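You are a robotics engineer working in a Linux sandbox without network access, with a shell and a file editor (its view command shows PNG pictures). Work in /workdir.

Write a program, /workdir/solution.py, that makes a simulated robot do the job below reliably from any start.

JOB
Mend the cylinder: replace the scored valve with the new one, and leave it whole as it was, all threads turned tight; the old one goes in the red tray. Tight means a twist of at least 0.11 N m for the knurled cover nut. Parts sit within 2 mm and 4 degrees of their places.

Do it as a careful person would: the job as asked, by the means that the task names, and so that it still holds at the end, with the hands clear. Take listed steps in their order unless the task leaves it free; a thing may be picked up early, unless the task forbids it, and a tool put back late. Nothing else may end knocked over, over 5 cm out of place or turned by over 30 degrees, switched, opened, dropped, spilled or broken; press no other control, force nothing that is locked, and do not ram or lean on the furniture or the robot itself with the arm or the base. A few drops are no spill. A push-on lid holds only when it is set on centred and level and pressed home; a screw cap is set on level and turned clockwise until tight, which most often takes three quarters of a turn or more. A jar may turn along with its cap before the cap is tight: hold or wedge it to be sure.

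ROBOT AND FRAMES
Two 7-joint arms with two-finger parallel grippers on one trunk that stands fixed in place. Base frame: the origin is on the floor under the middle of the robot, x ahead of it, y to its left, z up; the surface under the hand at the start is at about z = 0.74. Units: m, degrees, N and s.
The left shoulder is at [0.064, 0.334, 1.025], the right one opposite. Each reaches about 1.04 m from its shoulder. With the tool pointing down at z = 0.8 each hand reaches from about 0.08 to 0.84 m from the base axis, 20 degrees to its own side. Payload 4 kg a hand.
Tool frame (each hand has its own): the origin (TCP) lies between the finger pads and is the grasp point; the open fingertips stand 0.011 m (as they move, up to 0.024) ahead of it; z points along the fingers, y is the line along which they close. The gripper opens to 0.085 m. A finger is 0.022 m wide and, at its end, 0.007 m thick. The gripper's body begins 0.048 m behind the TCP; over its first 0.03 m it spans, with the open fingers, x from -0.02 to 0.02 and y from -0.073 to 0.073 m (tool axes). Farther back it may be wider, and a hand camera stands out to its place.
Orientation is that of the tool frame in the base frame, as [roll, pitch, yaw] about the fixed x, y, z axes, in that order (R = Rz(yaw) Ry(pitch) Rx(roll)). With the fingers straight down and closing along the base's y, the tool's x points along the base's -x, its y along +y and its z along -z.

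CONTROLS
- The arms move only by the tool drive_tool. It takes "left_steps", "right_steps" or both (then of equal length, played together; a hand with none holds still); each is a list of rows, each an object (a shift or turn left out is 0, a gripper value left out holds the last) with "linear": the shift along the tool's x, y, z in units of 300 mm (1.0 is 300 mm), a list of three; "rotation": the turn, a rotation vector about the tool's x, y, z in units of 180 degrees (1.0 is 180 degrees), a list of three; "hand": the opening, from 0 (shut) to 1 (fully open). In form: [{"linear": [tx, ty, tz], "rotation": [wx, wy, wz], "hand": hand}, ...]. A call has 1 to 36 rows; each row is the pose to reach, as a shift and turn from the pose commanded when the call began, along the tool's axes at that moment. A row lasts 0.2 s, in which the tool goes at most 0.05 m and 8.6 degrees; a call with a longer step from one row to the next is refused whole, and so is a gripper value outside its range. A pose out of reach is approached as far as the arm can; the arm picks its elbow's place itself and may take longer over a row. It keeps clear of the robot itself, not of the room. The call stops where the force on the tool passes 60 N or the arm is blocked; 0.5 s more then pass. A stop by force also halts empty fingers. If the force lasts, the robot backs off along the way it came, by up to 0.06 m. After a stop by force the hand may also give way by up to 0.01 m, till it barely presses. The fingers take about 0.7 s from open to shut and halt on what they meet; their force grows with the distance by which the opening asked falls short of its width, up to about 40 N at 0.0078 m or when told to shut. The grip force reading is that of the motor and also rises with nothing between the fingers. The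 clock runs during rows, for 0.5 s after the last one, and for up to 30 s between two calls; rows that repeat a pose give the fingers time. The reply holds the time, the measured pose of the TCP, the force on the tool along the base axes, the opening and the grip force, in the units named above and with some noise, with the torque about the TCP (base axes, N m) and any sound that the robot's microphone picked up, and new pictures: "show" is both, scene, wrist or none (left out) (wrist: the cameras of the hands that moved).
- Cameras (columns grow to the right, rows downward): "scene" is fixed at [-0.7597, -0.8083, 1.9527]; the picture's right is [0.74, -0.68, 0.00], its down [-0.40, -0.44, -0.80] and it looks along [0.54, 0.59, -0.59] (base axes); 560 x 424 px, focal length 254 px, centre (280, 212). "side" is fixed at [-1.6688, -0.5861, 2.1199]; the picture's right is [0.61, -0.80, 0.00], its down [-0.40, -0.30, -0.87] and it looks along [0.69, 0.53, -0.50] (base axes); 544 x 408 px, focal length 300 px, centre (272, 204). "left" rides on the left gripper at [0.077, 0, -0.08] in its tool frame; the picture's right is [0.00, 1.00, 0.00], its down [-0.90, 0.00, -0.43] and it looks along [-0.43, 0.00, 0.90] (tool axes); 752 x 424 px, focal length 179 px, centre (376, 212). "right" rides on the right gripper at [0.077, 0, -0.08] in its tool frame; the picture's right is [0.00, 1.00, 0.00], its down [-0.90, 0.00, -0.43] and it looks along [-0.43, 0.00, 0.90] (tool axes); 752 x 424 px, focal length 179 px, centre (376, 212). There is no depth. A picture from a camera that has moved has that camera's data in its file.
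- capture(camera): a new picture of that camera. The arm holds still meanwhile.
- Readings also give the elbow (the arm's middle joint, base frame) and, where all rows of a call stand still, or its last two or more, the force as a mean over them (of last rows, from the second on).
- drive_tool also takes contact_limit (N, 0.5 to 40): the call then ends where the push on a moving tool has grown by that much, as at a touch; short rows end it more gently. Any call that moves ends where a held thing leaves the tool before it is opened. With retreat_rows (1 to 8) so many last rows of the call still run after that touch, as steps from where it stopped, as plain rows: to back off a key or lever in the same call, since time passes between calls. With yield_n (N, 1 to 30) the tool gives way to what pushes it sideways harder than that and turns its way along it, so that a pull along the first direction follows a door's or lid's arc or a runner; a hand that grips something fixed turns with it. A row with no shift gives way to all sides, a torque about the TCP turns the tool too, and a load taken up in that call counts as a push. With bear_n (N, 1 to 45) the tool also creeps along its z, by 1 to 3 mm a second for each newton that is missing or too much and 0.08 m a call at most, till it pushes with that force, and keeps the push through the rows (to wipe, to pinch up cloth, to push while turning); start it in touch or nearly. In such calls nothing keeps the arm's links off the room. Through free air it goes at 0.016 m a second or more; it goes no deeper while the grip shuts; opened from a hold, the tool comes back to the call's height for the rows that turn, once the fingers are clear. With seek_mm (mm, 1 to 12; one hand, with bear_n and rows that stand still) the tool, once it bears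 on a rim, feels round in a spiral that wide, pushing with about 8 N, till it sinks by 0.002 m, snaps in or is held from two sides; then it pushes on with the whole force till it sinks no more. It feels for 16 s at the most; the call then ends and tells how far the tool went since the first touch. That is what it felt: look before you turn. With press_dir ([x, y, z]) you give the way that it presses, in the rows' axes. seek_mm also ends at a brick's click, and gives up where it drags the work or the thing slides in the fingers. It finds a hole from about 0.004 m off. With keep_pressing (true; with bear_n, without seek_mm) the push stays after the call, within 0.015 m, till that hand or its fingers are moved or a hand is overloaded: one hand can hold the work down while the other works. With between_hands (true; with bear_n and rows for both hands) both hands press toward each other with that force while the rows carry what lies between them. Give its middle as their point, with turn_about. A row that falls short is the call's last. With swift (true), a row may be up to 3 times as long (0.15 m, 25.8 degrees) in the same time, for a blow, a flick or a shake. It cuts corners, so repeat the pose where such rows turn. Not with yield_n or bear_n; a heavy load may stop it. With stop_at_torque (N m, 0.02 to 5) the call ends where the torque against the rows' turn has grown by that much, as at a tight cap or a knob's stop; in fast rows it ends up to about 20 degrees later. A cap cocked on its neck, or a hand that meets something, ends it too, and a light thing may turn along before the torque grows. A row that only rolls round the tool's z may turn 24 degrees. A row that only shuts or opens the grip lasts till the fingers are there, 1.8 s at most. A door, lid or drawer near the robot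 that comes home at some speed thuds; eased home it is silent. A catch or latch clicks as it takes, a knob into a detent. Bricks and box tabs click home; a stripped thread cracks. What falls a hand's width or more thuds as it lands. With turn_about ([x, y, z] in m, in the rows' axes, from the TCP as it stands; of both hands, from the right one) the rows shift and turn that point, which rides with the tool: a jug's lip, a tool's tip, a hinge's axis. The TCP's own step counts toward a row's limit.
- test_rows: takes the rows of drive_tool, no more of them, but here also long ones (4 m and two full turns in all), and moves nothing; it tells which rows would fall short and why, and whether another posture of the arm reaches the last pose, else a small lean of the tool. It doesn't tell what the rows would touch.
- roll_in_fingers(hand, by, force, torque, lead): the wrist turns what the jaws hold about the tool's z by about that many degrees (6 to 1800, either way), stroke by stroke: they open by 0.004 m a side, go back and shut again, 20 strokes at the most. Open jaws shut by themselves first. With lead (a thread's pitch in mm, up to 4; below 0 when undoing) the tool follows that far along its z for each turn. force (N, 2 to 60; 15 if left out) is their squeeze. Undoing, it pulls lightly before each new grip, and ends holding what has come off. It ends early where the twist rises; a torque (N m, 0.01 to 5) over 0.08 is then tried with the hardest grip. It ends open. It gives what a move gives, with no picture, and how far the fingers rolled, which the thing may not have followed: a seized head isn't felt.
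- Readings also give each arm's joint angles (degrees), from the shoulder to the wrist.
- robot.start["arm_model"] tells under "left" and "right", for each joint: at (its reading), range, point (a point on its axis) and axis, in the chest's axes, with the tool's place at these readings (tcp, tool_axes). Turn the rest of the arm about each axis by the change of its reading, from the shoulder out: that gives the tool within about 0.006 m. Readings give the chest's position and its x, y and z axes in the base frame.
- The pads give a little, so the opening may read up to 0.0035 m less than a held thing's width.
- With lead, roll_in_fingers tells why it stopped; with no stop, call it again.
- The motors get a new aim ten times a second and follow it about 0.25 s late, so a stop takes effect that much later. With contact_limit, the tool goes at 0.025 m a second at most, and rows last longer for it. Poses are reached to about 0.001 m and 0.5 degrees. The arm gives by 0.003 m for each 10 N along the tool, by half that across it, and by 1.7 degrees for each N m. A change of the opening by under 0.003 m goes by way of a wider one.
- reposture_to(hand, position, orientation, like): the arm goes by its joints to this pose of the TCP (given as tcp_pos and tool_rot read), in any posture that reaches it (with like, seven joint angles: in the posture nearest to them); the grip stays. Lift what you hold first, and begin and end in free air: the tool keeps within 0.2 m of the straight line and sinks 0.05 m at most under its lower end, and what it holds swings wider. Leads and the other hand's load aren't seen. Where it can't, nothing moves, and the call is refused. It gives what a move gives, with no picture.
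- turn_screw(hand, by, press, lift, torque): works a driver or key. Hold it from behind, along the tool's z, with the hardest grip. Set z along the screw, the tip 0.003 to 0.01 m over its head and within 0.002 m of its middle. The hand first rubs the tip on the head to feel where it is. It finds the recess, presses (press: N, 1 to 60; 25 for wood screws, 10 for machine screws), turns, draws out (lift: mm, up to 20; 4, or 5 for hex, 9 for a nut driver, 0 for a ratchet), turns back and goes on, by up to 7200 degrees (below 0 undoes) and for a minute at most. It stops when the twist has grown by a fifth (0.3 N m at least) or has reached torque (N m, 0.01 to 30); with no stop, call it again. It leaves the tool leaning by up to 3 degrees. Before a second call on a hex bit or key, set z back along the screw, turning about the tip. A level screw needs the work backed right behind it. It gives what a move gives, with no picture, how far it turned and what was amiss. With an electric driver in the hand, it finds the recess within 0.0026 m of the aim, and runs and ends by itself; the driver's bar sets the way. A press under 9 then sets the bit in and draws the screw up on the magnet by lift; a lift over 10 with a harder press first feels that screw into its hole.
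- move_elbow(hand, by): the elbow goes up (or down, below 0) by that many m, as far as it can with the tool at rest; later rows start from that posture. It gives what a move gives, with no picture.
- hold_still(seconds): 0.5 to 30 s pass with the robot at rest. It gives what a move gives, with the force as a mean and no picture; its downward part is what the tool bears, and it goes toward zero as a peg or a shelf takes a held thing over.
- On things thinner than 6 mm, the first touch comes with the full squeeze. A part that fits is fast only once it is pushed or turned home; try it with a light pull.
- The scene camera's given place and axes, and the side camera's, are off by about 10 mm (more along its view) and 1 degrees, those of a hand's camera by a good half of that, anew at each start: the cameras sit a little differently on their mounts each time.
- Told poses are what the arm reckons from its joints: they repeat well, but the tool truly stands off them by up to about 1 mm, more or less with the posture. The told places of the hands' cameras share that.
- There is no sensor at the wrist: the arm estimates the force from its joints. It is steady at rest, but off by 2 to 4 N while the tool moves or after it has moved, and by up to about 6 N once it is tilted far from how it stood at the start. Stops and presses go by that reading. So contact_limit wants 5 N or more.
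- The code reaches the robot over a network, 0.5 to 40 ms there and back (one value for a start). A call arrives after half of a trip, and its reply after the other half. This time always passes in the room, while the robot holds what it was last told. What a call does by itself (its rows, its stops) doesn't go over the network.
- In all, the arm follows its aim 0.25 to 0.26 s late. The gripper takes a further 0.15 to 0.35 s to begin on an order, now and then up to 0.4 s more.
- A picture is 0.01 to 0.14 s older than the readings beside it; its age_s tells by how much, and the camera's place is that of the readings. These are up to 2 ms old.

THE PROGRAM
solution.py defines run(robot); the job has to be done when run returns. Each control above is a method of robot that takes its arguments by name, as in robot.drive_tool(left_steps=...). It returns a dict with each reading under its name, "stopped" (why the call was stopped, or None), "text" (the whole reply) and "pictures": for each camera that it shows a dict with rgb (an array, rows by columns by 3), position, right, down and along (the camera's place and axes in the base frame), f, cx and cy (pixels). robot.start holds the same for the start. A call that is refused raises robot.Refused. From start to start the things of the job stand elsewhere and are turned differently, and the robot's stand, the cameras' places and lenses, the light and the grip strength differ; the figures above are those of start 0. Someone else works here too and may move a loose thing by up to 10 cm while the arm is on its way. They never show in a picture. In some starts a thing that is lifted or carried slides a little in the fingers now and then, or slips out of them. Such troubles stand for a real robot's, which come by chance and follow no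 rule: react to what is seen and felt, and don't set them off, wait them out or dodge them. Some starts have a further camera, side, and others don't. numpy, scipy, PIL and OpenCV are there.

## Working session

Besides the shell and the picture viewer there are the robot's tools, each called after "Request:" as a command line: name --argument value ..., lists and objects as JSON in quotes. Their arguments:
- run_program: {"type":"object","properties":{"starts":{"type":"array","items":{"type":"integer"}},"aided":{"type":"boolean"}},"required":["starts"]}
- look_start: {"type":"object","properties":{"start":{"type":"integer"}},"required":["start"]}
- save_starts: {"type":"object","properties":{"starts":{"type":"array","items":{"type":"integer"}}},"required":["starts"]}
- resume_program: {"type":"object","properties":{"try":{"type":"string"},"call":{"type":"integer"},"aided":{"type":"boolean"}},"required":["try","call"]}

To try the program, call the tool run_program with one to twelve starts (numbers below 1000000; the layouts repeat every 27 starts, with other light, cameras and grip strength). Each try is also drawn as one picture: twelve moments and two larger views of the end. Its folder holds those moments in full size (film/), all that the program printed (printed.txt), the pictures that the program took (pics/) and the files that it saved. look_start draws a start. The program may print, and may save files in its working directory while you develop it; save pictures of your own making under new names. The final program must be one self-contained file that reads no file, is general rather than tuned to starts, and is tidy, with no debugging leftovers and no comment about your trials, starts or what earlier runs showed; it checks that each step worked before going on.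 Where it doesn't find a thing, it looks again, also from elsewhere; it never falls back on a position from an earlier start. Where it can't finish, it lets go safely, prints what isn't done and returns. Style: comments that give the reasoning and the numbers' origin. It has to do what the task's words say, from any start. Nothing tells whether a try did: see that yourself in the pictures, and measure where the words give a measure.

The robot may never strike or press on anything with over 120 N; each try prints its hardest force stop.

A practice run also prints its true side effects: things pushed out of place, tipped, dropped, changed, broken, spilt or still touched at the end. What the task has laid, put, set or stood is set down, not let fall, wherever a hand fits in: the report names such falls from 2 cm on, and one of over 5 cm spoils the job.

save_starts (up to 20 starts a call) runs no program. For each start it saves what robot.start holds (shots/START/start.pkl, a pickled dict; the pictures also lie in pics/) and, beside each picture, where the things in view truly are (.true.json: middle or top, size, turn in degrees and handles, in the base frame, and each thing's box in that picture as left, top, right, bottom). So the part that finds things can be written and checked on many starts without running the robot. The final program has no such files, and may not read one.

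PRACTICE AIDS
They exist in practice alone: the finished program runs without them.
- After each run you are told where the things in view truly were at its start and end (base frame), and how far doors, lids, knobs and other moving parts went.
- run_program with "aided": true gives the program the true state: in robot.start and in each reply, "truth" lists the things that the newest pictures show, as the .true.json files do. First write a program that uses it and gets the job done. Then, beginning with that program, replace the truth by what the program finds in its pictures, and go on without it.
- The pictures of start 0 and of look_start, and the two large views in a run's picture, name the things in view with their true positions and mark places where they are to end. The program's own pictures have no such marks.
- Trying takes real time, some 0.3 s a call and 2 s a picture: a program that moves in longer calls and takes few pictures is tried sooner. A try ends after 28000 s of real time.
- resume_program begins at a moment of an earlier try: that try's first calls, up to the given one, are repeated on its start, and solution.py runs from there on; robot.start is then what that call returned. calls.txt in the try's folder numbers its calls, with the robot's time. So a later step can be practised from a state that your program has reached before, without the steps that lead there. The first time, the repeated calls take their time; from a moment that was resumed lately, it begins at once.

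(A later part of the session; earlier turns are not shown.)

```bash
cd /workdir && sed -n 1,480p solution.py
```

```text
"""Mend the steam cylinder: swap its scored slide valve for the new one.

The right hand does all of the work and sees with its own camera:
  1. find the cylinder, and use its nuts and bolts to correct the camera's given place;
  2. undo the four nuts, and lay them and the cover on bare table;
  3. set the scored valve in the red tray, and the new one over the collar of the valve rod;
  4. put the cover back, run the nuts down, and tighten them crosswise.
Every part is looked at just before it is gripped and again once it is let go. One that has been
moved, or has slipped from the fingers, is looked for and picked up anew.

Lengths are in mm and angles in degrees; only the class Arm deals in the robot's own units.
"""

import contextlib
import itertools

import cv2
import numpy as np
from scipy import ndimage
from scipy.optimize import least_squares
from scipy.spatial.transform import Rotation


class Trouble(Exception):
    """A step has failed in spite of its retries."""


class Blocked(Trouble):
    """The hand has met something, or the end of its reach, on the way to a pose."""

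    def __init__(self, goal):
        super().__init__("the hand doesn't get to where it is needed")
        self.goal = goal


class Slipped(Exception):
    """The part that was held has left the fingers."""


# ---------------------------------------------------------------- geometry

def pose(place=(0, 0, 0), yaw=0.0, axes=None):
    """A 4 x 4 frame, turned about z by yaw or with the given axes."""
    frame = np.eye(4)
    frame[:3, :3] = Rotation.from_euler("z", yaw, degrees=True).as_matrix() if axes is None else axes
    frame[:3, 3] = place
    return frame


def nudge(change):
    """Frames from rows of three shifts and a rotation vector."""
    change = np.asarray(change, float)
    frames = np.tile(np.eye(4), change.shape[:-1] + (1, 1))
    frames[..., :3, :3] = Rotation.from_rotvec(change[..., 3:], degrees=True).as_matrix()
    frames[..., :3, 3] = change[..., :3]
    return frames


def shift(x=0.0, y=0.0, z=0.0):
    return pose((x, y, z))


def turn(x=0.0, y=0.0, z=0.0):
    return nudge((0, 0, 0, x, y, z))


def placed(frame, points):
    return np.asarray(points, float) @ frame[:3, :3].T + frame[:3, 3]


def relative(frame, other):
    """The other frame as seen from the first."""
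    return np.linalg.inv(frame) @ other


def rotation_of(frame):
    return Rotation.from_matrix(frame[:3, :3]).as_rotvec(degrees=True)


def yaw_of(frame):
    return np.degrees(np.arctan2(frame[1, 0], frame[0, 0]))


def tilt_of(frame):
    return np.degrees(np.arccos(np.clip(frame[2, 2], -1, 1)))


def wrap(angle):
    return (angle + 180) % 360 - 180


def apart(one, other):
    """Level distance between two frames."""
    return np.linalg.norm(one[:2, 3] - other[:2, 3])


def around(reach, step):
    return np.arange(-int(reach / step), int(reach / step) + 1) * step


class Solid:
    """A convex prism: its edges, and what it hides from an eye."""

    def __init__(self, outline, low, high, frame=np.eye(4), drawn=("top", "bottom", "side")):
        count = len(outline)
        below, above = (placed(frame, np.c_[outline, np.full(count, z)]) for z in (low, high))
        up = frame[:3, 2]
        sides = np.cross(np.roll(below, -1, 0) - below, up)
        sides /= np.linalg.norm(sides, axis=1, keepdims=True)
        self.corners = np.vstack([below, above])
        self.normals = np.vstack([sides, up, -up])
        self.offsets = (self.normals * np.vstack([below, above[0], below[0]])).sum(1)
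        self.edges = []
        for i in range(count):
            j = (i + 1) % count
            edges = dict(top=(above[i], above[j], sides[i], up), bottom=(below[i], below[j], sides[i], -up),
                         side=(below[j], above[j], sides[i], sides[j]))
            self.edges += [edges[kind] for kind in drawn]

    def gaps(self, points):
        """About how far some points are outside it; below 0 they are inside."""
        return (points @ self.normals.T - self.offsets).max(1)

    def hides(self, points, eye):
        outside = points @ self.normals.T - self.offsets + 0.01
        rate = (eye - points) @ self.normals.T
        crossing = -outside / np.where(np.abs(rate) < 1e-9, 1e-9, rate)
        enters = np.where(rate < 0, crossing, 0).max(1)
        leaves = np.where(rate >= 0, crossing, 1).min(1)
        return enters < leaves


def block(x0, x1, y0, y1, low, high, **more):
    return Solid([(x0, y0), (x1, y0), (x1, y1), (x0, y1)], low, high, **more)


def slab(half_x, half_y, low, high, **more):
    return block(-half_x, half_x, -half_y, half_y, low, high, **more)


def drum(x, y, radius, low, high, sides=20, **more):
    angles = (np.arange(sides) + 0.5) * 2 * np.pi / sides
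    return Solid(np.c_[x + radius * np.cos(angles), y + radius * np.sin(angles)], low, high, **more)


def ring(x, y, radius, z):
    return drum(x, y, radius, z - 0.001, z, drawn=("top",))


class Shape:
    """Solids that move as one, with points strung along their edges every `gap` mm."""

    def __init__(self, solids, gap=1.5):
        self.solids = solids
        # A thin floor is modelled down into the table, so that nothing seems to fit under it.
        self.corners = np.vstack([solid.corners[solid.corners[:, 2] >= 0] for solid in solids])
        self.middle = np.array([0, 0, self.corners[:, 2].max() / 2])
        self.radius = np.linalg.norm(self.corners[:, :2], axis=1).max()
        axis = np.linspace(0 * self.middle, 2 * self.middle, 7)
        self.core = axis[np.min([solid.gaps(axis) for solid in solids], axis=0) < 0.1]
        rows = []
        for start, end, face, other_face in itertools.chain(*(solid.edges for solid in solids)):
            length = np.linalg.norm(end - start)
            count = max(1, round(length / gap))
            rows += [(start + (end - start) * (i + 0.5) / count, (end - start) / count, face, other_face)
                     for i in range(count)]
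        self.points, self.runs, self.faces, self.other_faces = np.array(rows).transpose(1, 0, 2)

    def lowest(self, frame):
        return placed(frame, self.corners)[:, 2].min()

    def outline(self, frame, view):
        """The edge points that show in a view, and the bit of edge that each stands for."""
        eye = relative(frame, view.camera)[:3, 3]
        one, other = (((eye - self.points) * faces).sum(1) > 0 for faces in (self.faces, self.other_faces))
        # Between the facets of a round body there is no crease: only its skyline shows.
        crease = (self.faces * self.other_faces).sum(1) < 0.6
        shown = np.flatnonzero(np.where(crease, one | other, one != other))
        for solid in self.solids:
            shown = shown[~solid.hides(self.points[shown], eye)]
        return self.points[shown], self.runs[shown]


# ---------------------------------------------------------------- the parts
# Sizes are those of the kit, measured in the hand camera's pictures. Each part has its origin in
# the middle of its underside. The cylinder's x points to its rods, a valve's x to its T-slot.

TABLE = 740.0               # as the task gives it; a touch on the cover corrects it
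CORNERS = np.array([(1, 1), (-1, -1), (1, -1), (-1, 1)])    # crosswise, as nuts are tightened
STUDS = CORNERS * (41.55, 33.55)
BOLTS = CORNERS * (64.0, 48.0)
PLATE_TOP, BOLT_TOP, CHEST_FLOOR, RIM, COVER_TOP, NUT_TOP = 8.0, 14.0, 72.0, 94.0, 100.0, 112.0
THREAD, PITCH = 6.0, 1.0    # a nut takes hold 6 mm over its seat
VALVE_SEAT = 3.0            # along the chest, with the T-slot round the rod's collar
TRAY_FLOOR = 4.0
TOP_ONLY, NO_EDGES = dict(drawn=("top",)), dict(drawn=())


def rod(start, end, radius, height, **more):
    return drum(0, 0, radius, start, end, frame=shift(z=height) @ turn(y=90), **more)


def walls(x, y, thick, low, high):
    far_x, far_y = x + thick, y + thick
    return [block(*sides, low, high, **TOP_ONLY) for sides in
            ((x, far_x, -y, y), (-far_x, -x, -y, y), (-far_x, far_x, y, far_y), (-far_x, far_x, -far_y, -y))]


BASE = [slab(75, 58, -10, PLATE_TOP, **TOP_ONLY), slab(47, 39, 0, CHEST_FLOOR - 1, **NO_EDGES),
        rod(-55, 55, 27, 40, **NO_EDGES), rod(55, 86, 2.5, 83), rod(58, 100, 4, 40),
        *(drum(x, y, 5.2, 0, BOLT_TOP, **TOP_ONLY) for x, y in BOLTS)]
PORTS = [block(x0, x1, -9.4, 9.4, CHEST_FLOOR - 0.01, CHEST_FLOOR, **TOP_ONLY)
         for x0, x1 in ((-12.3, -9.2), (-3.4, 3.4), (9.2, 12.3))]
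CYLINDER = Shape([*BASE, slab(48, 40, CHEST_FLOOR - 1, COVER_TOP, **TOP_ONLY),
                  *(ring(x, y, radius, NUT_TOP) for x, y in STUDS for radius in (3, 7.8))], gap=4)
CHEST = Shape(BASE + PORTS + walls(36, 28, 11, CHEST_FLOOR - 1, RIM), gap=2)
FIXED = CHEST.solids + [drum(x, y, 2.5, RIM, NUT_TOP) for x, y in STUDS]
COVER = Shape([slab(48, 40, 0, 6), drum(0, 0, 12, 6, 20, sides=6), drum(0, 0, 6.5, 20, 26.3, **TOP_ONLY),
               ring(0, 0, 4.2, 26.3), *(ring(x, y, 3.5, 6) for x, y in STUDS)], gap=2)
VALVE = Shape([block(-19.3, 14.7, -15, 15, 0, 6), slab(15, 10, 6, 20),
               *(block(x0, 23.5, *sorted((side * y0, side * y1)), 8.4, 20)
                 for side in (1, -1) for x0, y0, y1 in ((15, 7.3, 10), (20.6, 3.1, 7.3)))])
NUT = Shape([drum(0, 0, 7, 0, 1, **NO_EDGES), drum(0, 0, 7.8, 1, 12), ring(0, 0, 3, 12)])
TRAY = Shape([slab(57, 47, -10, TRAY_FLOOR, **NO_EDGES), *walls(57, 47, 3, 0, 22)], gap=4)
NUT_MARK = Shape([ring(0, 0, radius, 0) for radius in (2, 3, 3.5, 7.8)])
BOLT_MARK = Shape([ring(0, 0, radius, 0) for radius in (4.5, 5.5)])


# ---------------------------------------------------------------- seeing

class Lens:
    """How the hand's camera truly sits, against what the robot tells of it."""

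    def __init__(self, mount):
        self.mount = mount      # its told place in the tool's frame
        self.error = np.eye(4)
        self.zoom = 1.0


class View:
    """A picture of the hand's camera, with the tool's pose and opening at that moment."""

    def __init__(self, picture, tool, opening, lens):
        self.rgb, self.tool, self.lens = picture["rgb"], tool, lens
        self.focal = picture["f"]
        self.centre = np.array([picture["cx"], picture["cy"]]) - 0.5
        axes = np.array([picture["right"], picture["down"], picture["along"]]).T
        # Its place is reckoned from the tool's, so that eye and fingers share the arm's small errors.
        self.told = pose(placed(tool, lens.mount), axes=Rotation.from_matrix(axes).as_matrix())
        self.clear = self.beside_fingers(opening)
        self.hsv = cv2.cvtColor(cv2.GaussianBlur(self.rgb.astype(np.float32), (0, 0), 1), cv2.COLOR_RGB2HSV)
        # Edges as complex numbers of twice the gradient's angle: brass is brighter than the wood in
        # one light and darker in the next, so only an edge's direction counts, not its sign.
        smooth = cv2.GaussianBlur(self.rgb.astype(np.float32), (0, 0), 0.6)
        slope = (cv2.Scharr(smooth, -1, 1, 0) + 1j * cv2.Scharr(smooth, -1, 0, 1)) / 32
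        doubled = (slope ** 2).mean(2)
        level = cv2.GaussianBlur(smooth.mean(2), (0, 0), 8) + 30
        self.contrast = (np.sqrt(np.abs(doubled)) / level).astype(np.float32)
        doubled *= self.clear * self.contrast / (self.contrast + 0.05) / (np.abs(doubled) + 1e-6)
        self.fields = {0: np.dstack([doubled.real, doubled.imag]).astype(np.float32)}

    @property
    def camera(self):
        return self.told @ self.lens.error

    def project(self, points):
        seen = placed(np.linalg.inv(self.camera), points)
        return self.centre + self.focal * self.lens.zoom * seen[..., :2] / np.maximum(seen[..., 2:], 1)

    def sample(self, image, points):
        """What an image of this view holds at some points of the room; 0 outside it."""
        spots = self.project(points).astype(np.float32)
        values = cv2.remap(image, spots.reshape(len(spots), -1, 2), None, cv2.INTER_LINEAR)
        return values.reshape(spots.shape[:-1] + image.shape[2:])

    def covered_by(self, points):
        mask = np.zeros(self.rgb.shape[:2], np.uint8)
        return cv2.fillConvexPoly(mask, cv2.convexHull(self.project(points).round().astype(np.int32)), 1)

    def beside_fingers(self, opening):
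        """1 where the picture shows the room, 0 where it shows the gripper."""
        tip, gap = tips_ahead(opening), opening / 2
        parts = [block(-11, 11, gap, gap + 8, tip - 40, tip).corners,
                 block(-11, 11, gap, gap + 15, tip - 40, tip - 16).corners,
                 block(-19, 19, gap, gap + 28, -78, tip - 38).corners, slab(20, 73, -90, -60).corners]
        hand = sum(self.covered_by(placed(self.tool, part * (1, side, 1))) for part in parts for side in (1, -1))
        return (cv2.dilate(hand, np.ones((3, 3))) == 0).astype(np.float32)

    def agreement(self, shape, frame, changes, slack=0.0):
        """For each change of the frame, the share of a shape's outline that has an edge within `slack` mm."""
        points, runs = shape.outline(frame, self)
        seen = relative(self.camera, frame)
        if not len(points) or seen[2, 3] < 30:
            return np.zeros(len(changes))
        focal = self.focal * self.lens.zoom
        blur = min(int(slack * focal / seen[2, 3]), 8) / 2
        if blur not in self.fields:
            self.fields[blur] = cv2.GaussianBlur(self.fields[0], (0, 0), blur)
        frames = (seen @ changes).astype(np.float32)
        x, y, z = (frames[:, :3, :3] @ points.T.astype(np.float32) + frames[:, :3, 3:]).transpose(1, 0, 2)
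        dx, dy, dz = (frames[:, :3, :3] @ runs.T.astype(np.float32)).transpose(1, 0, 2)
        x, y = x / np.maximum(z, 1), y / np.maximum(z, 1)
        dx, dy = dx - x * dz, dy - y * dz
        length = np.hypot(dx, dy) + 1e-6
        column, row = ((focal * a + middle).astype(np.float32) for a, middle in zip((x, y), self.centre))
        cos, sin = cv2.remap(self.fields[blur], column, row,
                             cv2.INTER_LINEAR if blur else cv2.INTER_CUBIC).transpose(2, 0, 1)
        return ((cos * (dy * dy - dx * dx) - sin * 2 * dx * dy) / length).sum(1) / length.sum(1)


LEVEL = ("x", "y", "yaw")
UPRIGHT = LEVEL + ("z",)
ANY_WAY = UPRIGHT + ("roll", "pitch")


def grid(x=(0,), y=(0,), z=(0,), roll=(0,), pitch=(0,), yaw=(0,)):
    return np.array(list(itertools.product(x, y, z, roll, pitch, yaw)), float)


def best_of(shape, views, frame, changes, slack):
    """The best of some changes (base axes, about the shape's middle) of a frame, and its score."""
    changes = nudge((changes.reshape(-1, 3) @ frame[:3, :3]).reshape(-1, 6))
    changes = pose(shape.middle) @ changes @ pose(-shape.middle)
    scores = np.mean([view.agreement(shape, frame, changes, slack) for view in views], axis=0)
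    return frame @ changes[scores.argmax()], scores.max()


def score_of(shape, views, frame):
    return best_of(shape, views, frame, grid(), 0)[1]


def fit(shape, views, frame, free=LEVEL, step=1.0):
    """Climb to the nearest pose at which a shape lies on the edges, halving the step as it settles."""
    per_mm = np.degrees(1 / shape.radius)
    steps = grid(**{name: (0, -1, 1) for name in free}) * (1, 1, 1, per_mm, per_mm, per_mm)
    while step >= 0.1:
        for _ in range(4):
            before = frame
            frame, score = best_of(shape, views, frame, steps * step, step)
            if np.allclose(before, frame):
                break
        step /= 2
    return frame, score


def ranked(found, spacing=0.0):
    """Some poses with their scores, the best first, less those within `spacing` of a better one."""
    kept = []
    for frame, score in sorted(found, key=lambda each: -each[1]):
        if frame is not None and not (spacing and any(apart(frame, other) < spacing for other, _ in kept)):
            kept.append((frame, score))
    return kept


def search(shape, views, guess, reach, step, yaws=(0,), heights=(0,), free=LEVEL, keep=6):
    """Poses of a shape within reach of a guess, with their scores, the best first."""
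    # What hides what is worked out once for each tile of 15 x 15 trial places.
    within = around(min(reach, 7 * step), step)
    trials = grid(within, within, heights)
    middle = placed(guess, shape.middle)
    tiles = around(reach + 7 * step, 15 * step)
    found = [best_of(shape, views, pose(middle + (x, y, 0), yaw) @ pose(-middle) @ guess, trials, step)
             for x, y, yaw in itertools.product(tiles, tiles, yaws)]
    return ranked(fit(shape, views, frame, free, step / 2) for frame, _ in ranked(found)[:keep])


def sight_marks(view, cylinder):
    """The cylinder's nut tops and bolt heads that show in a view: (place on it, place in the picture)."""
    # An uncorrected camera can be 20 mm out, so the whole cylinder is matched first.
    frame, _ = search(CYLINDER, [view], cylinder, 21, 3, heights=around(28, 4), free=ANY_WAY)[0]
    eye = relative(frame, view.camera)[:3, 3]
    body = slab(58, 48, 30, NUT_TOP - 1)    # with 10 mm to spare, so that no half-hidden bolt counts
    marks = [(NUT_MARK, (x, y, NUT_TOP)) for x, y in STUDS] + [(BOLT_MARK, (x, y, BOLT_TOP)) for x, y in BOLTS]
    well_clear = cv2.erode(view.clear, np.ones((21, 21)), borderValue=0)
    for shape, mark in marks:
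        spot, score = search(shape, [view], frame @ pose(mark), 3, 1, free=("x", "y"))[0]
        if score > 0.25 and view.sample(well_clear, spot[None, :3, 3])[0] and not body.hides(np.array([mark]), eye)[0]:
            yield mark, view.project(spot[:3, 3])


def calibrate(lens, sightings, cylinder):
    """Correct the lens so that all sightings of marks agree. Returns the cylinder's pose, or None if they don't."""
    def errors(unknown):
        lens.error, lens.zoom = nudge(unknown[:6]), 1 + unknown[6] / 100
        frame = cylinder @ pose((unknown[7], unknown[8], 0), unknown[9])
        misses = [view.project(placed(frame, mark)) - spot for view, mark, spot in sightings]
        # A faint pull toward the told camera settles what views from one side leave open.
        return np.concatenate(misses + [0.02 * unknown[:7]])

    if len(sightings) >= 12:
        result = least_squares(errors, np.zeros(10), loss="soft_l1", f_scale=0.4).x
        if np.median(np.abs(errors(result))) < 0.5:
            return cylinder @ pose((result[7], result[8], 0), result[9])
    lens.error, lens.zoom = np.eye(4), 1.0
    return None


# ---------------------------------------------------------------- the arm

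DOWN = pose(axes=np.diag([-1.0, 1.0, -1.0]))    # fingers down, the camera on the robot's side
SHOULDER = np.array([64.0, -334.0, 1025.0])
TIP = 23.8          # nearly shut fingertips stand this far ahead of the tool's origin
WIDEST = 85.0       # the gripper's full opening
SKIM = 1.5          # the least gap under the fingertips, for poses that are true to 1 mm
SWING = 38.0        # leaning by more, with the fingertips on the table, the camera comes within 18 mm of it
TOUCH = 8.0         # N: twice the error of the force reading on a moving tool
# The hand's bulk in the tool's frame: body, knuckles, wrist and camera.
HAND = np.vstack([grid((-20, 20), around(66, 22), (-48, -78)), grid((-20, 20), around(44, 22), (-18,)),
                  grid(around(45, 22.5), around(40, 20), (-80, -120, -160, -220)),
                  grid((60, 80, 100), around(24, 24), (-68, -110))])[:, :3]


def tips_ahead(opening):
    """The fingers swing on links: wide open, their tips are 13 mm farther back."""
    return TIP - 13 * (max(opening, 0) / WIDEST) ** 2.5


def fingers(opening):
    """Points on the fingers, in the tool's frame: 22 mm wide, and thickening from 7 mm at their ends."""
    section = ((0, 0), (7, 0), (0, 9), (8, 9), (0, 18), (13, 18), (0, 30), (18, 30))
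    opening = min(opening, WIDEST)
    return np.array([(x, side * (opening / 2 + thick), tips_ahead(opening - 8) - back)
                     for x in around(11, 5.5) for side in (1, -1) for thick, back in section])


def hand_at(place, heading):
    """The tool pointing down at a place; at a heading of 180 the camera is on the far side."""
    return pose(place, heading) @ DOWN


def leaning(tips, lean):
    """The tool with its fingertips at a pose, but leaned (camera up) and raised so that no corner dips."""
    return tips @ shift(z=-11 * abs(np.sin(np.radians(lean)))) @ turn(y=lean) @ shift(z=-TIP)


def heading_of(tool):
    return np.degrees(np.arctan2(-tool[0, 1], tool[1, 1]))


def wrist_angle(tool):
    """About what the last joint reads at this pose of the tool, with the elbow up."""
    x, y, _ = tool[:3, 3] - SHOULDER
    return wrap(heading_of(tool) - 180 - np.degrees(np.arctan2(y, x)))


class Arm:
    """One arm, its gripper and its camera."""

    def __init__(self, robot, side):
        self.robot, self.side = robot, side
        self.load = None    # the width of what the fingers hold
        self.note(robot.start)
        camera = np.array(robot.start["pictures"][side]["position"]) * 1000
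        self.lens = Lens(placed(np.linalg.inv(self.tool), camera))

    def note(self, reply, aim=None):
        def read(name):
            return np.array(reply[f"{self.side}_{name}"], float)

        axes = Rotation.from_euler("xyz", read("tool_rot"), degrees=True).as_matrix()
        self.tool = pose(read("tcp_pos") * 1000, axes=axes)
        self.opening = read("gripper_width") * 1000
        self.joints, self.elbow = read("joint angles"), read("elbow") * 1000
        self.stopped = reply.get("stopped") or ""
        # Rows count from the commanded pose, which isn't told. The tool hunts round it by half a mm,
        # so while moves end where they should it is carried on, and only drawn toward the readings.
        if aim is None or self.stopped or np.linalg.norm(relative(aim, self.tool)[:3, 3]) > 2:
            self.aim = self.tool
        else:
            off = relative(aim, self.tool)
            self.aim = aim @ nudge(0.3 * np.r_[off[:3, 3], rotation_of(off)])
        # Fingers that are told to shut go on closing once they are empty.
        if self.load and (self.opening < 6 or "left the tool" in self.stopped):
            self.load = None
            raise Slipped

    def drive(self, aims, opening=None, **options):
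        changes = [relative(self.aim, aim) for aim in aims]
        rows = [dict(linear=(change[:3, 3] / 300).tolist(), rotation=(rotation_of(change) / 180).tolist())
                for change in changes]
```

```bash
cd /workdir && sed -n 481,900p solution.py
```

```text
        if opening is not None and abs(opening - self.opening) > 1:
            rows[0]["hand"] = min(opening / WIDEST, 1)
        self.note(self.robot.drive_tool(**{f"{self.side}_steps": rows}, **options), aims[-1])

    def move(self, goal, step, opening=None, **options):
        """Go straight to a pose by `step` mm a row, turning the way that the wrist has room for.
        Returns how far from it the fingertips stayed."""
        # 21 rows of 8.4 degrees keep a call's turn under a half, where a rotation vector flips. A leaning
        # hand draws the elbow out toward whatever stands beside the robot, so it goes in short stages.
        leans = min(tilt_of(self.aim), tilt_of(goal)) < 170
        stage = 3 if leans else 21
        for _ in range(84 // stage):
            if leans:
                self.raise_elbow()
            start = self.aim
            spin = wrap(self.joints[6] + heading_of(goal) - heading_of(start)) - self.joints[6]
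            lean = rotation_of(relative(start, turn(z=-spin) @ goal))
            way = goal[:3, 3] - start[:3, 3]
            count = int(max(np.linalg.norm(way) / step, (abs(spin) + np.linalg.norm(lean)) / 8.4)) + 1
            aims = [pose(start[:3, 3] + way * share, spin * share) @ pose(axes=start[:3, :3]) @ turn(*lean * share)
                    for share in np.arange(1, min(count, stage) + 1) / count]
            # The last pose is repeated, so that the reading is that of an arm at rest.
            self.drive(aims + aims[-1:] * 2, opening, **options)
            if count <= stage or self.stopped:
                break
        return np.linalg.norm(placed(self.tool, (0, 0, TIP)) - placed(goal, (0, 0, TIP)))

    def reach(self, goal, opening=None, step=30.0):
        """Move through free air; a miss of over 0.6 mm is worth a second go."""
        miss = self.move(goal, step, opening)
        if miss > 0.6 and not self.stopped:
            miss = self.feel(goal, 5)
        if miss > 5 or np.linalg.norm(rotation_of(relative(self.tool, goal))) > 4:
            raise Blocked(goal)

    def feel(self, goal, step=2.0, limit=TOUCH):
        """Go gently to a pose, or till a touch; returns how far from it the fingertips stayed."""
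        return self.move(goal, step, contact_limit=limit)

    def seek(self):
        """Bear down and feel round till the held part sinks into its place."""
        self.drive([self.aim] * 8, bear_n=10, seek_mm=3)
        self.aim = self.tool

    def grip(self, opening):
        self.load = None
        self.drive([self.aim], opening)

    def screw(self, by, **options):
        """Turn a nut along its thread, clockwise above 0; returns how far the fingers rolled."""
        self.load = None
        reply = self.robot.roll_in_fingers(hand=self.side, by=by, lead=PITCH if by > 0 else -PITCH, **options)
        self.note(reply)
        return abs(reply.get("fingers rolled", 0))

    def raise_elbow(self):
        """Bring the elbow back up if it has swung out: the camera was corrected with it up, and there it is safe."""
        if abs(self.joints[2]) > 35 or self.elbow[1] < SHOULDER[1] - 240:
            self.note(self.robot.move_elbow(hand=self.side, by=0.3))

    def view_from(self, reply):
        return View(reply["pictures"][self.side], self.tool, self.opening, self.lens)

    def look(self):
        return self.view_from(self.robot.capture(camera=self.side))


# ---------------------------------------------------------------- the table and what lies on it

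def colour_against(view, wood):
    """Hue, saturation and brightness measured against the wood's, which cancels light and colour cast."""
    hue, saturation, brightness = view.hsv.transpose(2, 0, 1)
    return wrap(hue - wood[0]), saturation / wood[1], brightness / wood[2]


def brassy(hue, saturation, brightness):
    # Brass is some 10 degrees yellower than the wood round it, sunlit or not, and pale only where it glares.
    background = cv2.medianBlur(np.clip(4 * hue, 0, 60).astype(np.uint8), 61) / 4
    return (hue > background + 4) & (hue < 35) & (brightness > 0.4) & ((saturation > 0.7) | (brightness > 1.2))


def red(hue, saturation, brightness):
    return (np.abs(hue + 36) < 16) & (saturation > 0.6) & (brightness > 0.3)


def dark(hue, saturation, brightness):
    return brightness < 0.55


def tipped(angle):
    return [turn(x=angle), turn(x=-angle), turn(y=angle), turn(y=-angle)]


class Part:
    """A loose part, and where it was last seen or laid."""

    shape = colour = None
    seen = 0.0          # the score that confirms it where it is expected: between its own and wood grain's
    sure = 0.0          # the score that ends a search for it: between its own and that of things like it
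    yaws = (0,)         # turns to try when looking for it
    lies = ()           # other ways than upright in which it comes to rest
    perches = ()        # heights on the cylinder at which it comes to rest
    rests = ()          # its tilts when it lies upside down and on either side
    swing = SWING       # how far the hand can lean in rolling it over
    tips = 0.0          # it is gripped with the fingertips this far over its underside,
    spins = (0, 180)    # at these headings,
    play = 8.0          # and come at with the fingers this much wider than it is
    bite = 7.0          # the least that it has to reach in between them
    depth = 0.0         # how far it slides down into or on to the cylinder

    def __init__(self, name):
        self.name, self.frame = name, None
        self.first = None       # its pose when the job began
        self.home = None        # its place on the cylinder
        self.fitted = False     # whether it is there
        self.lost = False       # whether it has fallen or been knocked since it was seen
        self.misses = []        # poses of the tool that have failed to get hold of it

    @property
    def middle(self):
        return placed(self.frame, self.shape.middle)

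    def found_at(self, frame):
        self.frame = frame

    def resting(self, place, lie):
        """Its pose when it lies that way on a place."""
        x, y, _ = placed(lie, self.shape.middle)
        return pose(place) @ shift(-x, -y, -self.shape.lowest(lie)) @ lie

    def span(self, tool):
        """From where to where it reaches between the fingers of a tool at this pose."""
        _, y, z = placed(relative(tool, self.frame), self.shape.points).T
        between = y[z <= max(TIP, z.min())]
        return between.min(), between.max()

    def overlap(self, tool):
        """How far it reaches in between the fingers of a tool at this pose."""
        return TIP - self.shape.lowest(relative(tool, self.frame))

    def grips(self):
        """Poses of the tool that would hold it, each with how awkward it is; only 0 will do for fitting it."""
        # In a corner the hand has to lean, or take it with the edges or very ends of the fingers.
        tilt, height = tilt_of(self.frame), np.ptp(placed(self.frame, self.shape.corners)[:, 2])
        ways = itertools.product((0, -20, 20, -35, 35), around(8, 4), (False, True))
        for lean, aside, high in [(0, 0, False)] if self.fitted else ways:
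            awkward = abs(lean) + 3 * abs(aside) + 15 * high
            for spin in self.spins if tilt < 45 else ():
                tips = self.frame @ hand_at((0, 0, self.tips + 3 * high), spin) @ shift(x=aside)
                yield leaning(tips, lean), awkward + round(tilt)
            if tilt < 45 and (self.fitted or len(self.misses) < 2):
                continue
            # One that has fallen over, or is hard to get at, is taken from any side: but best not by its top
            # and underside, which it is to be rolled on to.
            x, y, _ = self.frame[:3, 2 if 45 < tilt < 135 else 0]
            place = (*self.middle[:2], self.shape.lowest(self.frame) + SKIM + high * max(height - SKIM - self.bite, 3))
            for spin, askew in itertools.product(range(0, 360, 90), (0, -20, 20)):
                tool = leaning(hand_at(place, np.degrees(np.arctan2(y, x)) + spin + askew) @ shift(x=aside), lean)
                by_ends, span = abs(tool[:3, 1] @ self.frame[:3, 2]), self.span(tool)
                # Leaning, high fingertips stand higher still, and are apt to close over it.
                worse = 10 + abs(askew) + 60 * by_ends + 3 * high * abs(lean)
                for off_centre in (0, -3, 3):
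                    if 10 < np.ptp(span) < WIDEST - 2 - 2 * abs(off_centre):
                        yield tool @ shift(y=np.mean(span) + off_centre), awkward + worse + 5 * abs(off_centre)


class Nut(Part):
    shape, seen, sure, colour = NUT, 0.36, 0.36, staticmethod(brassy)
    lies = [turn(z=yaw) @ turn(y=90) for yaw in range(0, 180, 20)]
    perches, rests = (COVER_TOP,), (180, 90, -90)
    tips, spins = 2.0, range(0, 360, 15)
    depth = NUT_TOP - COVER_TOP - THREAD


class Cover(Part):
    shape, seen, sure = COVER, 0.26, 0.38      # the tray has nearly its outline
    rests, swing = (180,), 68.0     # it won't stand on end, but held so it keeps the hand well off the table
    yaws, lies = range(-90, 90, 10), tipped(14) + tipped(152) + [turn(x=180)]
    perches = (RIM + 3, NUT_TOP - 4)
    tips, spins, play = 7.5, (90, 270), 16.0    # by its boss
    bite = 20.0         # upside down it is taken across its plate, and wide open the fingers are 11 mm shorter
    depth = NUT_TOP - RIM

    def found_at(self, frame):
        # It looks the same from both ends. To go back the way it was, it is taken to have turned the least.
        self.frame = min((frame, frame @ turn(z=180)), key=lambda each: abs(yaw_of(relative(self.frame, each))))


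class Valve(Part):
    shape, seen, sure, colour = VALVE, 0.22, 0.26, staticmethod(brassy)
    rests = (180, 108, -108)    # its foot is wider than its block
    yaws, lies = range(0, 360, 15), tipped(25) + tipped(65) + tipped(108) + tipped(145) + [turn(x=180)]
    perches = (CHEST_FLOOR + 3, RIM - 7)
    tips = 10.0         # by its block, over the foot
    depth = RIM - CHEST_FLOOR


class ScoredValve(Valve):
    seen, colour = 0.2, staticmethod(dark)


class Tray(Part):
    shape, seen, sure, colour = TRAY, 0.35, 0.35, staticmethod(red)
    yaws = range(-90, 90, 10)


class Table:
    """A plan of the table round the cylinder: where it is bare, and how high things stand on it."""

    CELL = 4.0

    def __init__(self, cylinder, views):
        self.cylinder, self.level = cylinder, cylinder[2, 3]
        across = around(420, self.CELL)
        self.cells = cylinder[:3, 3] + grid(across, across)[:, :3].reshape(len(across), -1, 3)
        self.bare = np.full(self.cells.shape[:2], 0.49)     # how sure; what is unseen isn't trusted
        colours = np.vstack([view.sample(view.hsv, self.cells)[view.sample(view.clear, self.cells) == 1]
                             for view in views])
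        self.wood = np.median(colours[colours[:, 1] > 0.3], axis=0)

    def away(self, point):
        return np.linalg.norm((self.cells - point)[..., :2], axis=2)

    def index(self, points):
        return ((points - self.cells[0, 0])[:, :2] / self.CELL).round().astype(np.int32)

    def under(self, corners, margin=0.0):
        """The cells below some corners, or within a margin of them."""
        outline = cv2.convexHull(self.index(corners)[:, ::-1].copy())
        mask = cv2.fillConvexPoly(np.ones(self.bare.shape, np.uint8), outline, 0)
        return cv2.distanceTransform(mask, cv2.DIST_L2, 5) * self.CELL <= margin

    def known(self, parts):
        """The corners of the cylinder's solids, and of each part."""
        return ([placed(self.cylinder, solid.corners) for solid in CYLINDER.solids]
                + [placed(part.frame, part.shape.corners) for part in parts])

    def learn(self, views, parts):
        """Note where some views show plain wood. Things get moved, so the newest and nearest view decides."""
        for view in views:
            hue, saturation, brightness = colour_against(view, self.wood)
            smooth = cv2.GaussianBlur(view.contrast, (0, 0), 1) < 0.05
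            plain = smooth & (np.abs(hue) < 12) & (saturation > 0.4) & (brightness > 0.4)
            covered = cv2.dilate(sum(view.covered_by(corners) for corners in self.known(parts)), np.ones((7, 7)))
            shown = view.sample(view.clear * (covered == 0), self.cells) == 1
            weight = np.where(self.away(view.tool[:3, 3]) < 70, 0.6, 0.4)
            self.bare += weight * shown * (view.sample(plain.astype(np.float32), self.cells) - self.bare)
        for corners in self.known(parts):
            if corners[:, 2].min() < self.level + 5:
                self.bare[self.under(corners, 14)] = 1

    def strangers(self):
        """The cells that aren't table: only the wood that joins up round the cylinder is."""
        patches, _ = ndimage.label(ndimage.median_filter(self.bare, 3) > 0.5)
        return patches != patches[len(patches) // 2, len(patches) // 2]

    def bodies(self, parts):
        return [(self.cylinder, FIXED)] + [(part.frame, part.shape.solids) for part in parts]

    def heights(self, parts):
        """How high over the table the cylinder and these parts stand in each cell."""
        corners = [placed(frame, solid.corners) for frame, solids in self.bodies(parts) for solid in solids]
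        return np.max([self.under(each) * (each[:, 2].max() - self.level) for each in corners], axis=0)

    def gauge(self, parts, strangers=True):
        """A function that tells the least gap between some points and what stands on the table."""
        bodies = [(np.linalg.inv(frame), solids) for frame, solids in self.bodies(parts)]
        unknown = self.strangers()
        outside, inside = (self.CELL * ndimage.distance_transform_edt(each) for each in (~unknown, unknown))

        def gap(points):
            least = min(solid.gaps(placed(inverse, points)).min() for inverse, solids in bodies for solid in solids)
            if not strangers:
                return least
            # A strange thing is taken for 55 mm high at its rim, and as steep as a leaflet on its stand,
            # which rises by 2 in 1. It may be a mere shadow, so it never counts as a sure collision.
            cell = tuple(np.clip(self.index(points), 0, len(unknown) - 1).T)
            above = (points[:, 2] - self.level - 55 - 2.1 * inside[cell]) / 2.3
            return min(least, max(np.maximum(outside[cell], above).min(), 2))

        return gap

    def room(self, parts):
        """How far each cell is from the nearest thing."""
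        return ndimage.distance_transform_edt((self.heights(parts) == 0) & ~self.strangers()) * self.CELL

    def free_place(self, parts, radius):
        """The bare place nearest to the cylinder with so much room round it, or failing that the roomiest."""
        stretch, way = self.away(SHOULDER), self.away(self.cylinder[:3, 3])
        # Nearer to the shoulder than 320 mm the arm is folded too tightly to turn the hand freely;
        # 135 mm from the cylinder's middle the gripper's body passes its corners.
        handy = (stretch > 320) & (stretch < 620) & (way > 135)
        behind = np.maximum(self.cells[..., 0] - self.cylinder[0, 3], 0)
        cost = way + 3 * behind + 100 * np.maximum(radius - self.room(parts), 0)
        return self.cells[handy][cost[handy].argmin()]

    def patches_of(self, part, views, others, count=7):
        """The places whose colour is most like a part's, on whatever it may have come to lie."""
        ground = self.cells + self.heights(others)[..., None] * (0, 0, 1)
        tops = ground + 1.6 * part.shape.middle
        votes = sum(view.sample(part.colour(*colour_against(view, self.wood)) * view.clear, tops) for view in views)
        votes /= np.maximum(sum(view.sample(view.clear, tops) for view in views), 2)
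        for other in others:
            if other.colour is part.colour:
                votes[self.under(placed(other.frame, other.shape.corners), 4)] = 0
        # A patch of the part's own size stands out against its surroundings.
        size = 0.45 * part.shape.radius / self.CELL
        likeness = cv2.GaussianBlur(votes, (0, 0), size) - cv2.GaussianBlur(votes, (0, 0), 2 * size)
        likeness[np.abs(self.away(SHOULDER) - 490) > 280] = 0      # out of the hand's reach
        peaks = (likeness == ndimage.maximum_filter(likeness, int(4 * size) + 3)) & (likeness > 0.05)
        return ground[peaks][np.argsort(-likeness[peaks])[:count]]


# ---------------------------------------------------------------- the job

CARRY = 165.0       # the tool's height over the table on its way: what it holds clears the studs by 19 mm
OVERVIEW = 300.0    # from here a picture takes in the whole workplace
HOVER = 24.0        # the last look is taken this far short of a touch
LOOKOUTS = (((-20, 120), (-140, 0), (-20, -120)), ((-160, 200), (40, 0), (-160, -200)))     # from the cylinder
TIGHT = 0.17        # N m: half as much again as the task asks, since the twist is only an estimate


def lifted(tool, level=TABLE + CARRY):
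    return shift(z=max(level - tool[2, 3], 0)) @ tool


class Job:
    def __init__(self, robot):
        self.robot = robot
        self.arm, self.idle_arm = Arm(robot, "right"), Arm(robot, "left")
        self.nuts = [Nut(f"nut {number + 1}") for number in range(len(STUDS))]
        self.cover, self.tray = Cover("the cover"), Tray("the red tray")
        self.old, self.new = ScoredValve("the scored valve"), Valve("the new valve")
        self.cylinder = self.table = None
        self.first_views = []   # of the workplace before anything was moved
        self.hold = None        # the held part's pose in the tool's frame
        self.awkward = False    # whether it is held only well enough to be laid somewhere better

    def others(self, part=None):
        parts = [*self.nuts, self.cover, self.tray, self.old, self.new]
        return [other for other in parts if other is not part and other.frame is not None and not other.lost]

    def steady(self, part):
        """The other parts that this one can't have knocked aside."""
        return [other for other in self.others(part) if other.fitted or other.shape.radius >= part.shape.radius]

    # ---- getting about

    def travel(self, goal, opening=None):
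        """Go up, across with the hand upright, and down to a pose, feeling for anything in the way down."""
        arm = self.arm
        if apart(arm.aim, goal) > 5 or np.linalg.norm(rotation_of(relative(arm.aim, goal))) > 10:
            level = max(TABLE + CARRY, arm.aim[2, 3] - 2, goal[2, 3])
            if arm.aim[2, 3] < level - 5:
                arm.move(lifted(arm.aim, level), 30)
            for tool in (arm.aim, goal):
                if tilt_of(tool) < 170:
                    arm.move(lifted(hand_at(tool[:3, 3], heading_of(tool)), level), 30)
            arm.reach(lifted(goal, level), opening)
            arm.raise_elbow()
        if goal[2, 3] < min(arm.aim[2, 3], TABLE + CARRY) - 5 and arm.move(goal, 5, opening, contact_limit=12) > 5:
            raise Blocked(goal)
        miss = np.abs(relative(arm.tool, goal)[:3, 3]).max()
        if miss > 0.4 or opening is not None and abs(opening - arm.opening) > 1:
            arm.reach(goal, opening)

    def handiest(self, part, choices, opening, bulk=HAND):
        """Of some poses of the tool and their awkwardness, the one that leaves the hand room and suits the arm."""
        def effort(tool, awkward):
            wrist = wrist_angle(tool)
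            # The wrist can't lean far along the arm, and out to the right it takes the elbow with it.
            outward = (tool[:2, 3] - SHOULDER[:2]) / apart(tool, pose(SHOULDER))
            missed = sum(np.allclose(tool[:3, :3], miss[:3, :3], atol=0.3) and apart(tool, miss) < 20
                         for miss in part.misses)
            return (abs(wrist - self.arm.joints[6]) / 2 + 10 * max(abs(wrist) - 130, 0) + 10 * awkward
                    + 300 * abs(tool[:2, 2] @ outward) + 200 * max(tool[1, 2], 0) + 800 * missed ** 3)

        gap = self.table.gauge(self.others(part))
        best, least = None, np.inf
        for tool, awkward in sorted(choices, key=lambda choice: effort(*choice)):
            cost = effort(tool, awkward)
            if cost >= least:
                break
            if not part.fitted:
                # Points on the hand are 22 mm apart, so a corner can poke between them.
                for points, margin in ((bulk, 15), (fingers(opening(tool)), 3)):
                    cost += 3000 * max(1 - gap(placed(tool, points)) / margin, 0) ** 2
            if cost < least:
                best, least = (tool, awkward), cost
        return best

    # ---- finding things

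    def look_from(self, tool, opening=None):
        """A view from a pose of the tool, or from as near to it as the hand gets."""
        with contextlib.suppress(Blocked):
            self.travel(tool, None if self.arm.load else opening)
        return self.arm.look()

    def overview(self, frame, spots=LOOKOUTS[0]):
        return [self.look_from(hand_at((*frame[:2, 3] + spot, TABLE + OVERVIEW), 180)) for spot in spots]

    def find_cylinder(self):
        """Look for it in the right hand's reach, from the start's pose and then from others."""
        middle = pose((SHOULDER[0] + 450, SHOULDER[1] - 60, TABLE))
        for spot in (None, (-100, 0), (-50, -180), (-50, 180)):
            views = self.overview(middle, [spot]) if spot else [self.arm.view_from(self.robot.start)]
            frame, _ = search(CYLINDER, views, middle, 300, 6, range(0, 180, 15), free=UPRIGHT, keep=12)[0]
            frame[2, 3] = TABLE
            views = self.overview(frame)
            sightings = [(view, *mark) for view in views for mark in sight_marks(view, frame)]
            self.cylinder = calibrate(self.arm.lens, sightings, frame)
            if self.cylinder is not None:
                return views, sightings
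        raise Trouble("the cylinder isn't to be found")

    def measure_cylinder(self, views, sightings):
        """Close views from three sides tell the camera's error from the cylinder's place, all but the height."""
        for x, y, heading in ((50, 20, 270), (0, 0, 270), (-50, -20, 90), (0, 0, 90), (0, 0, 180)):
            views.append(self.look_from(hand_at(self.cylinder[:3, 3] + (x, y, CARRY), heading)))
```

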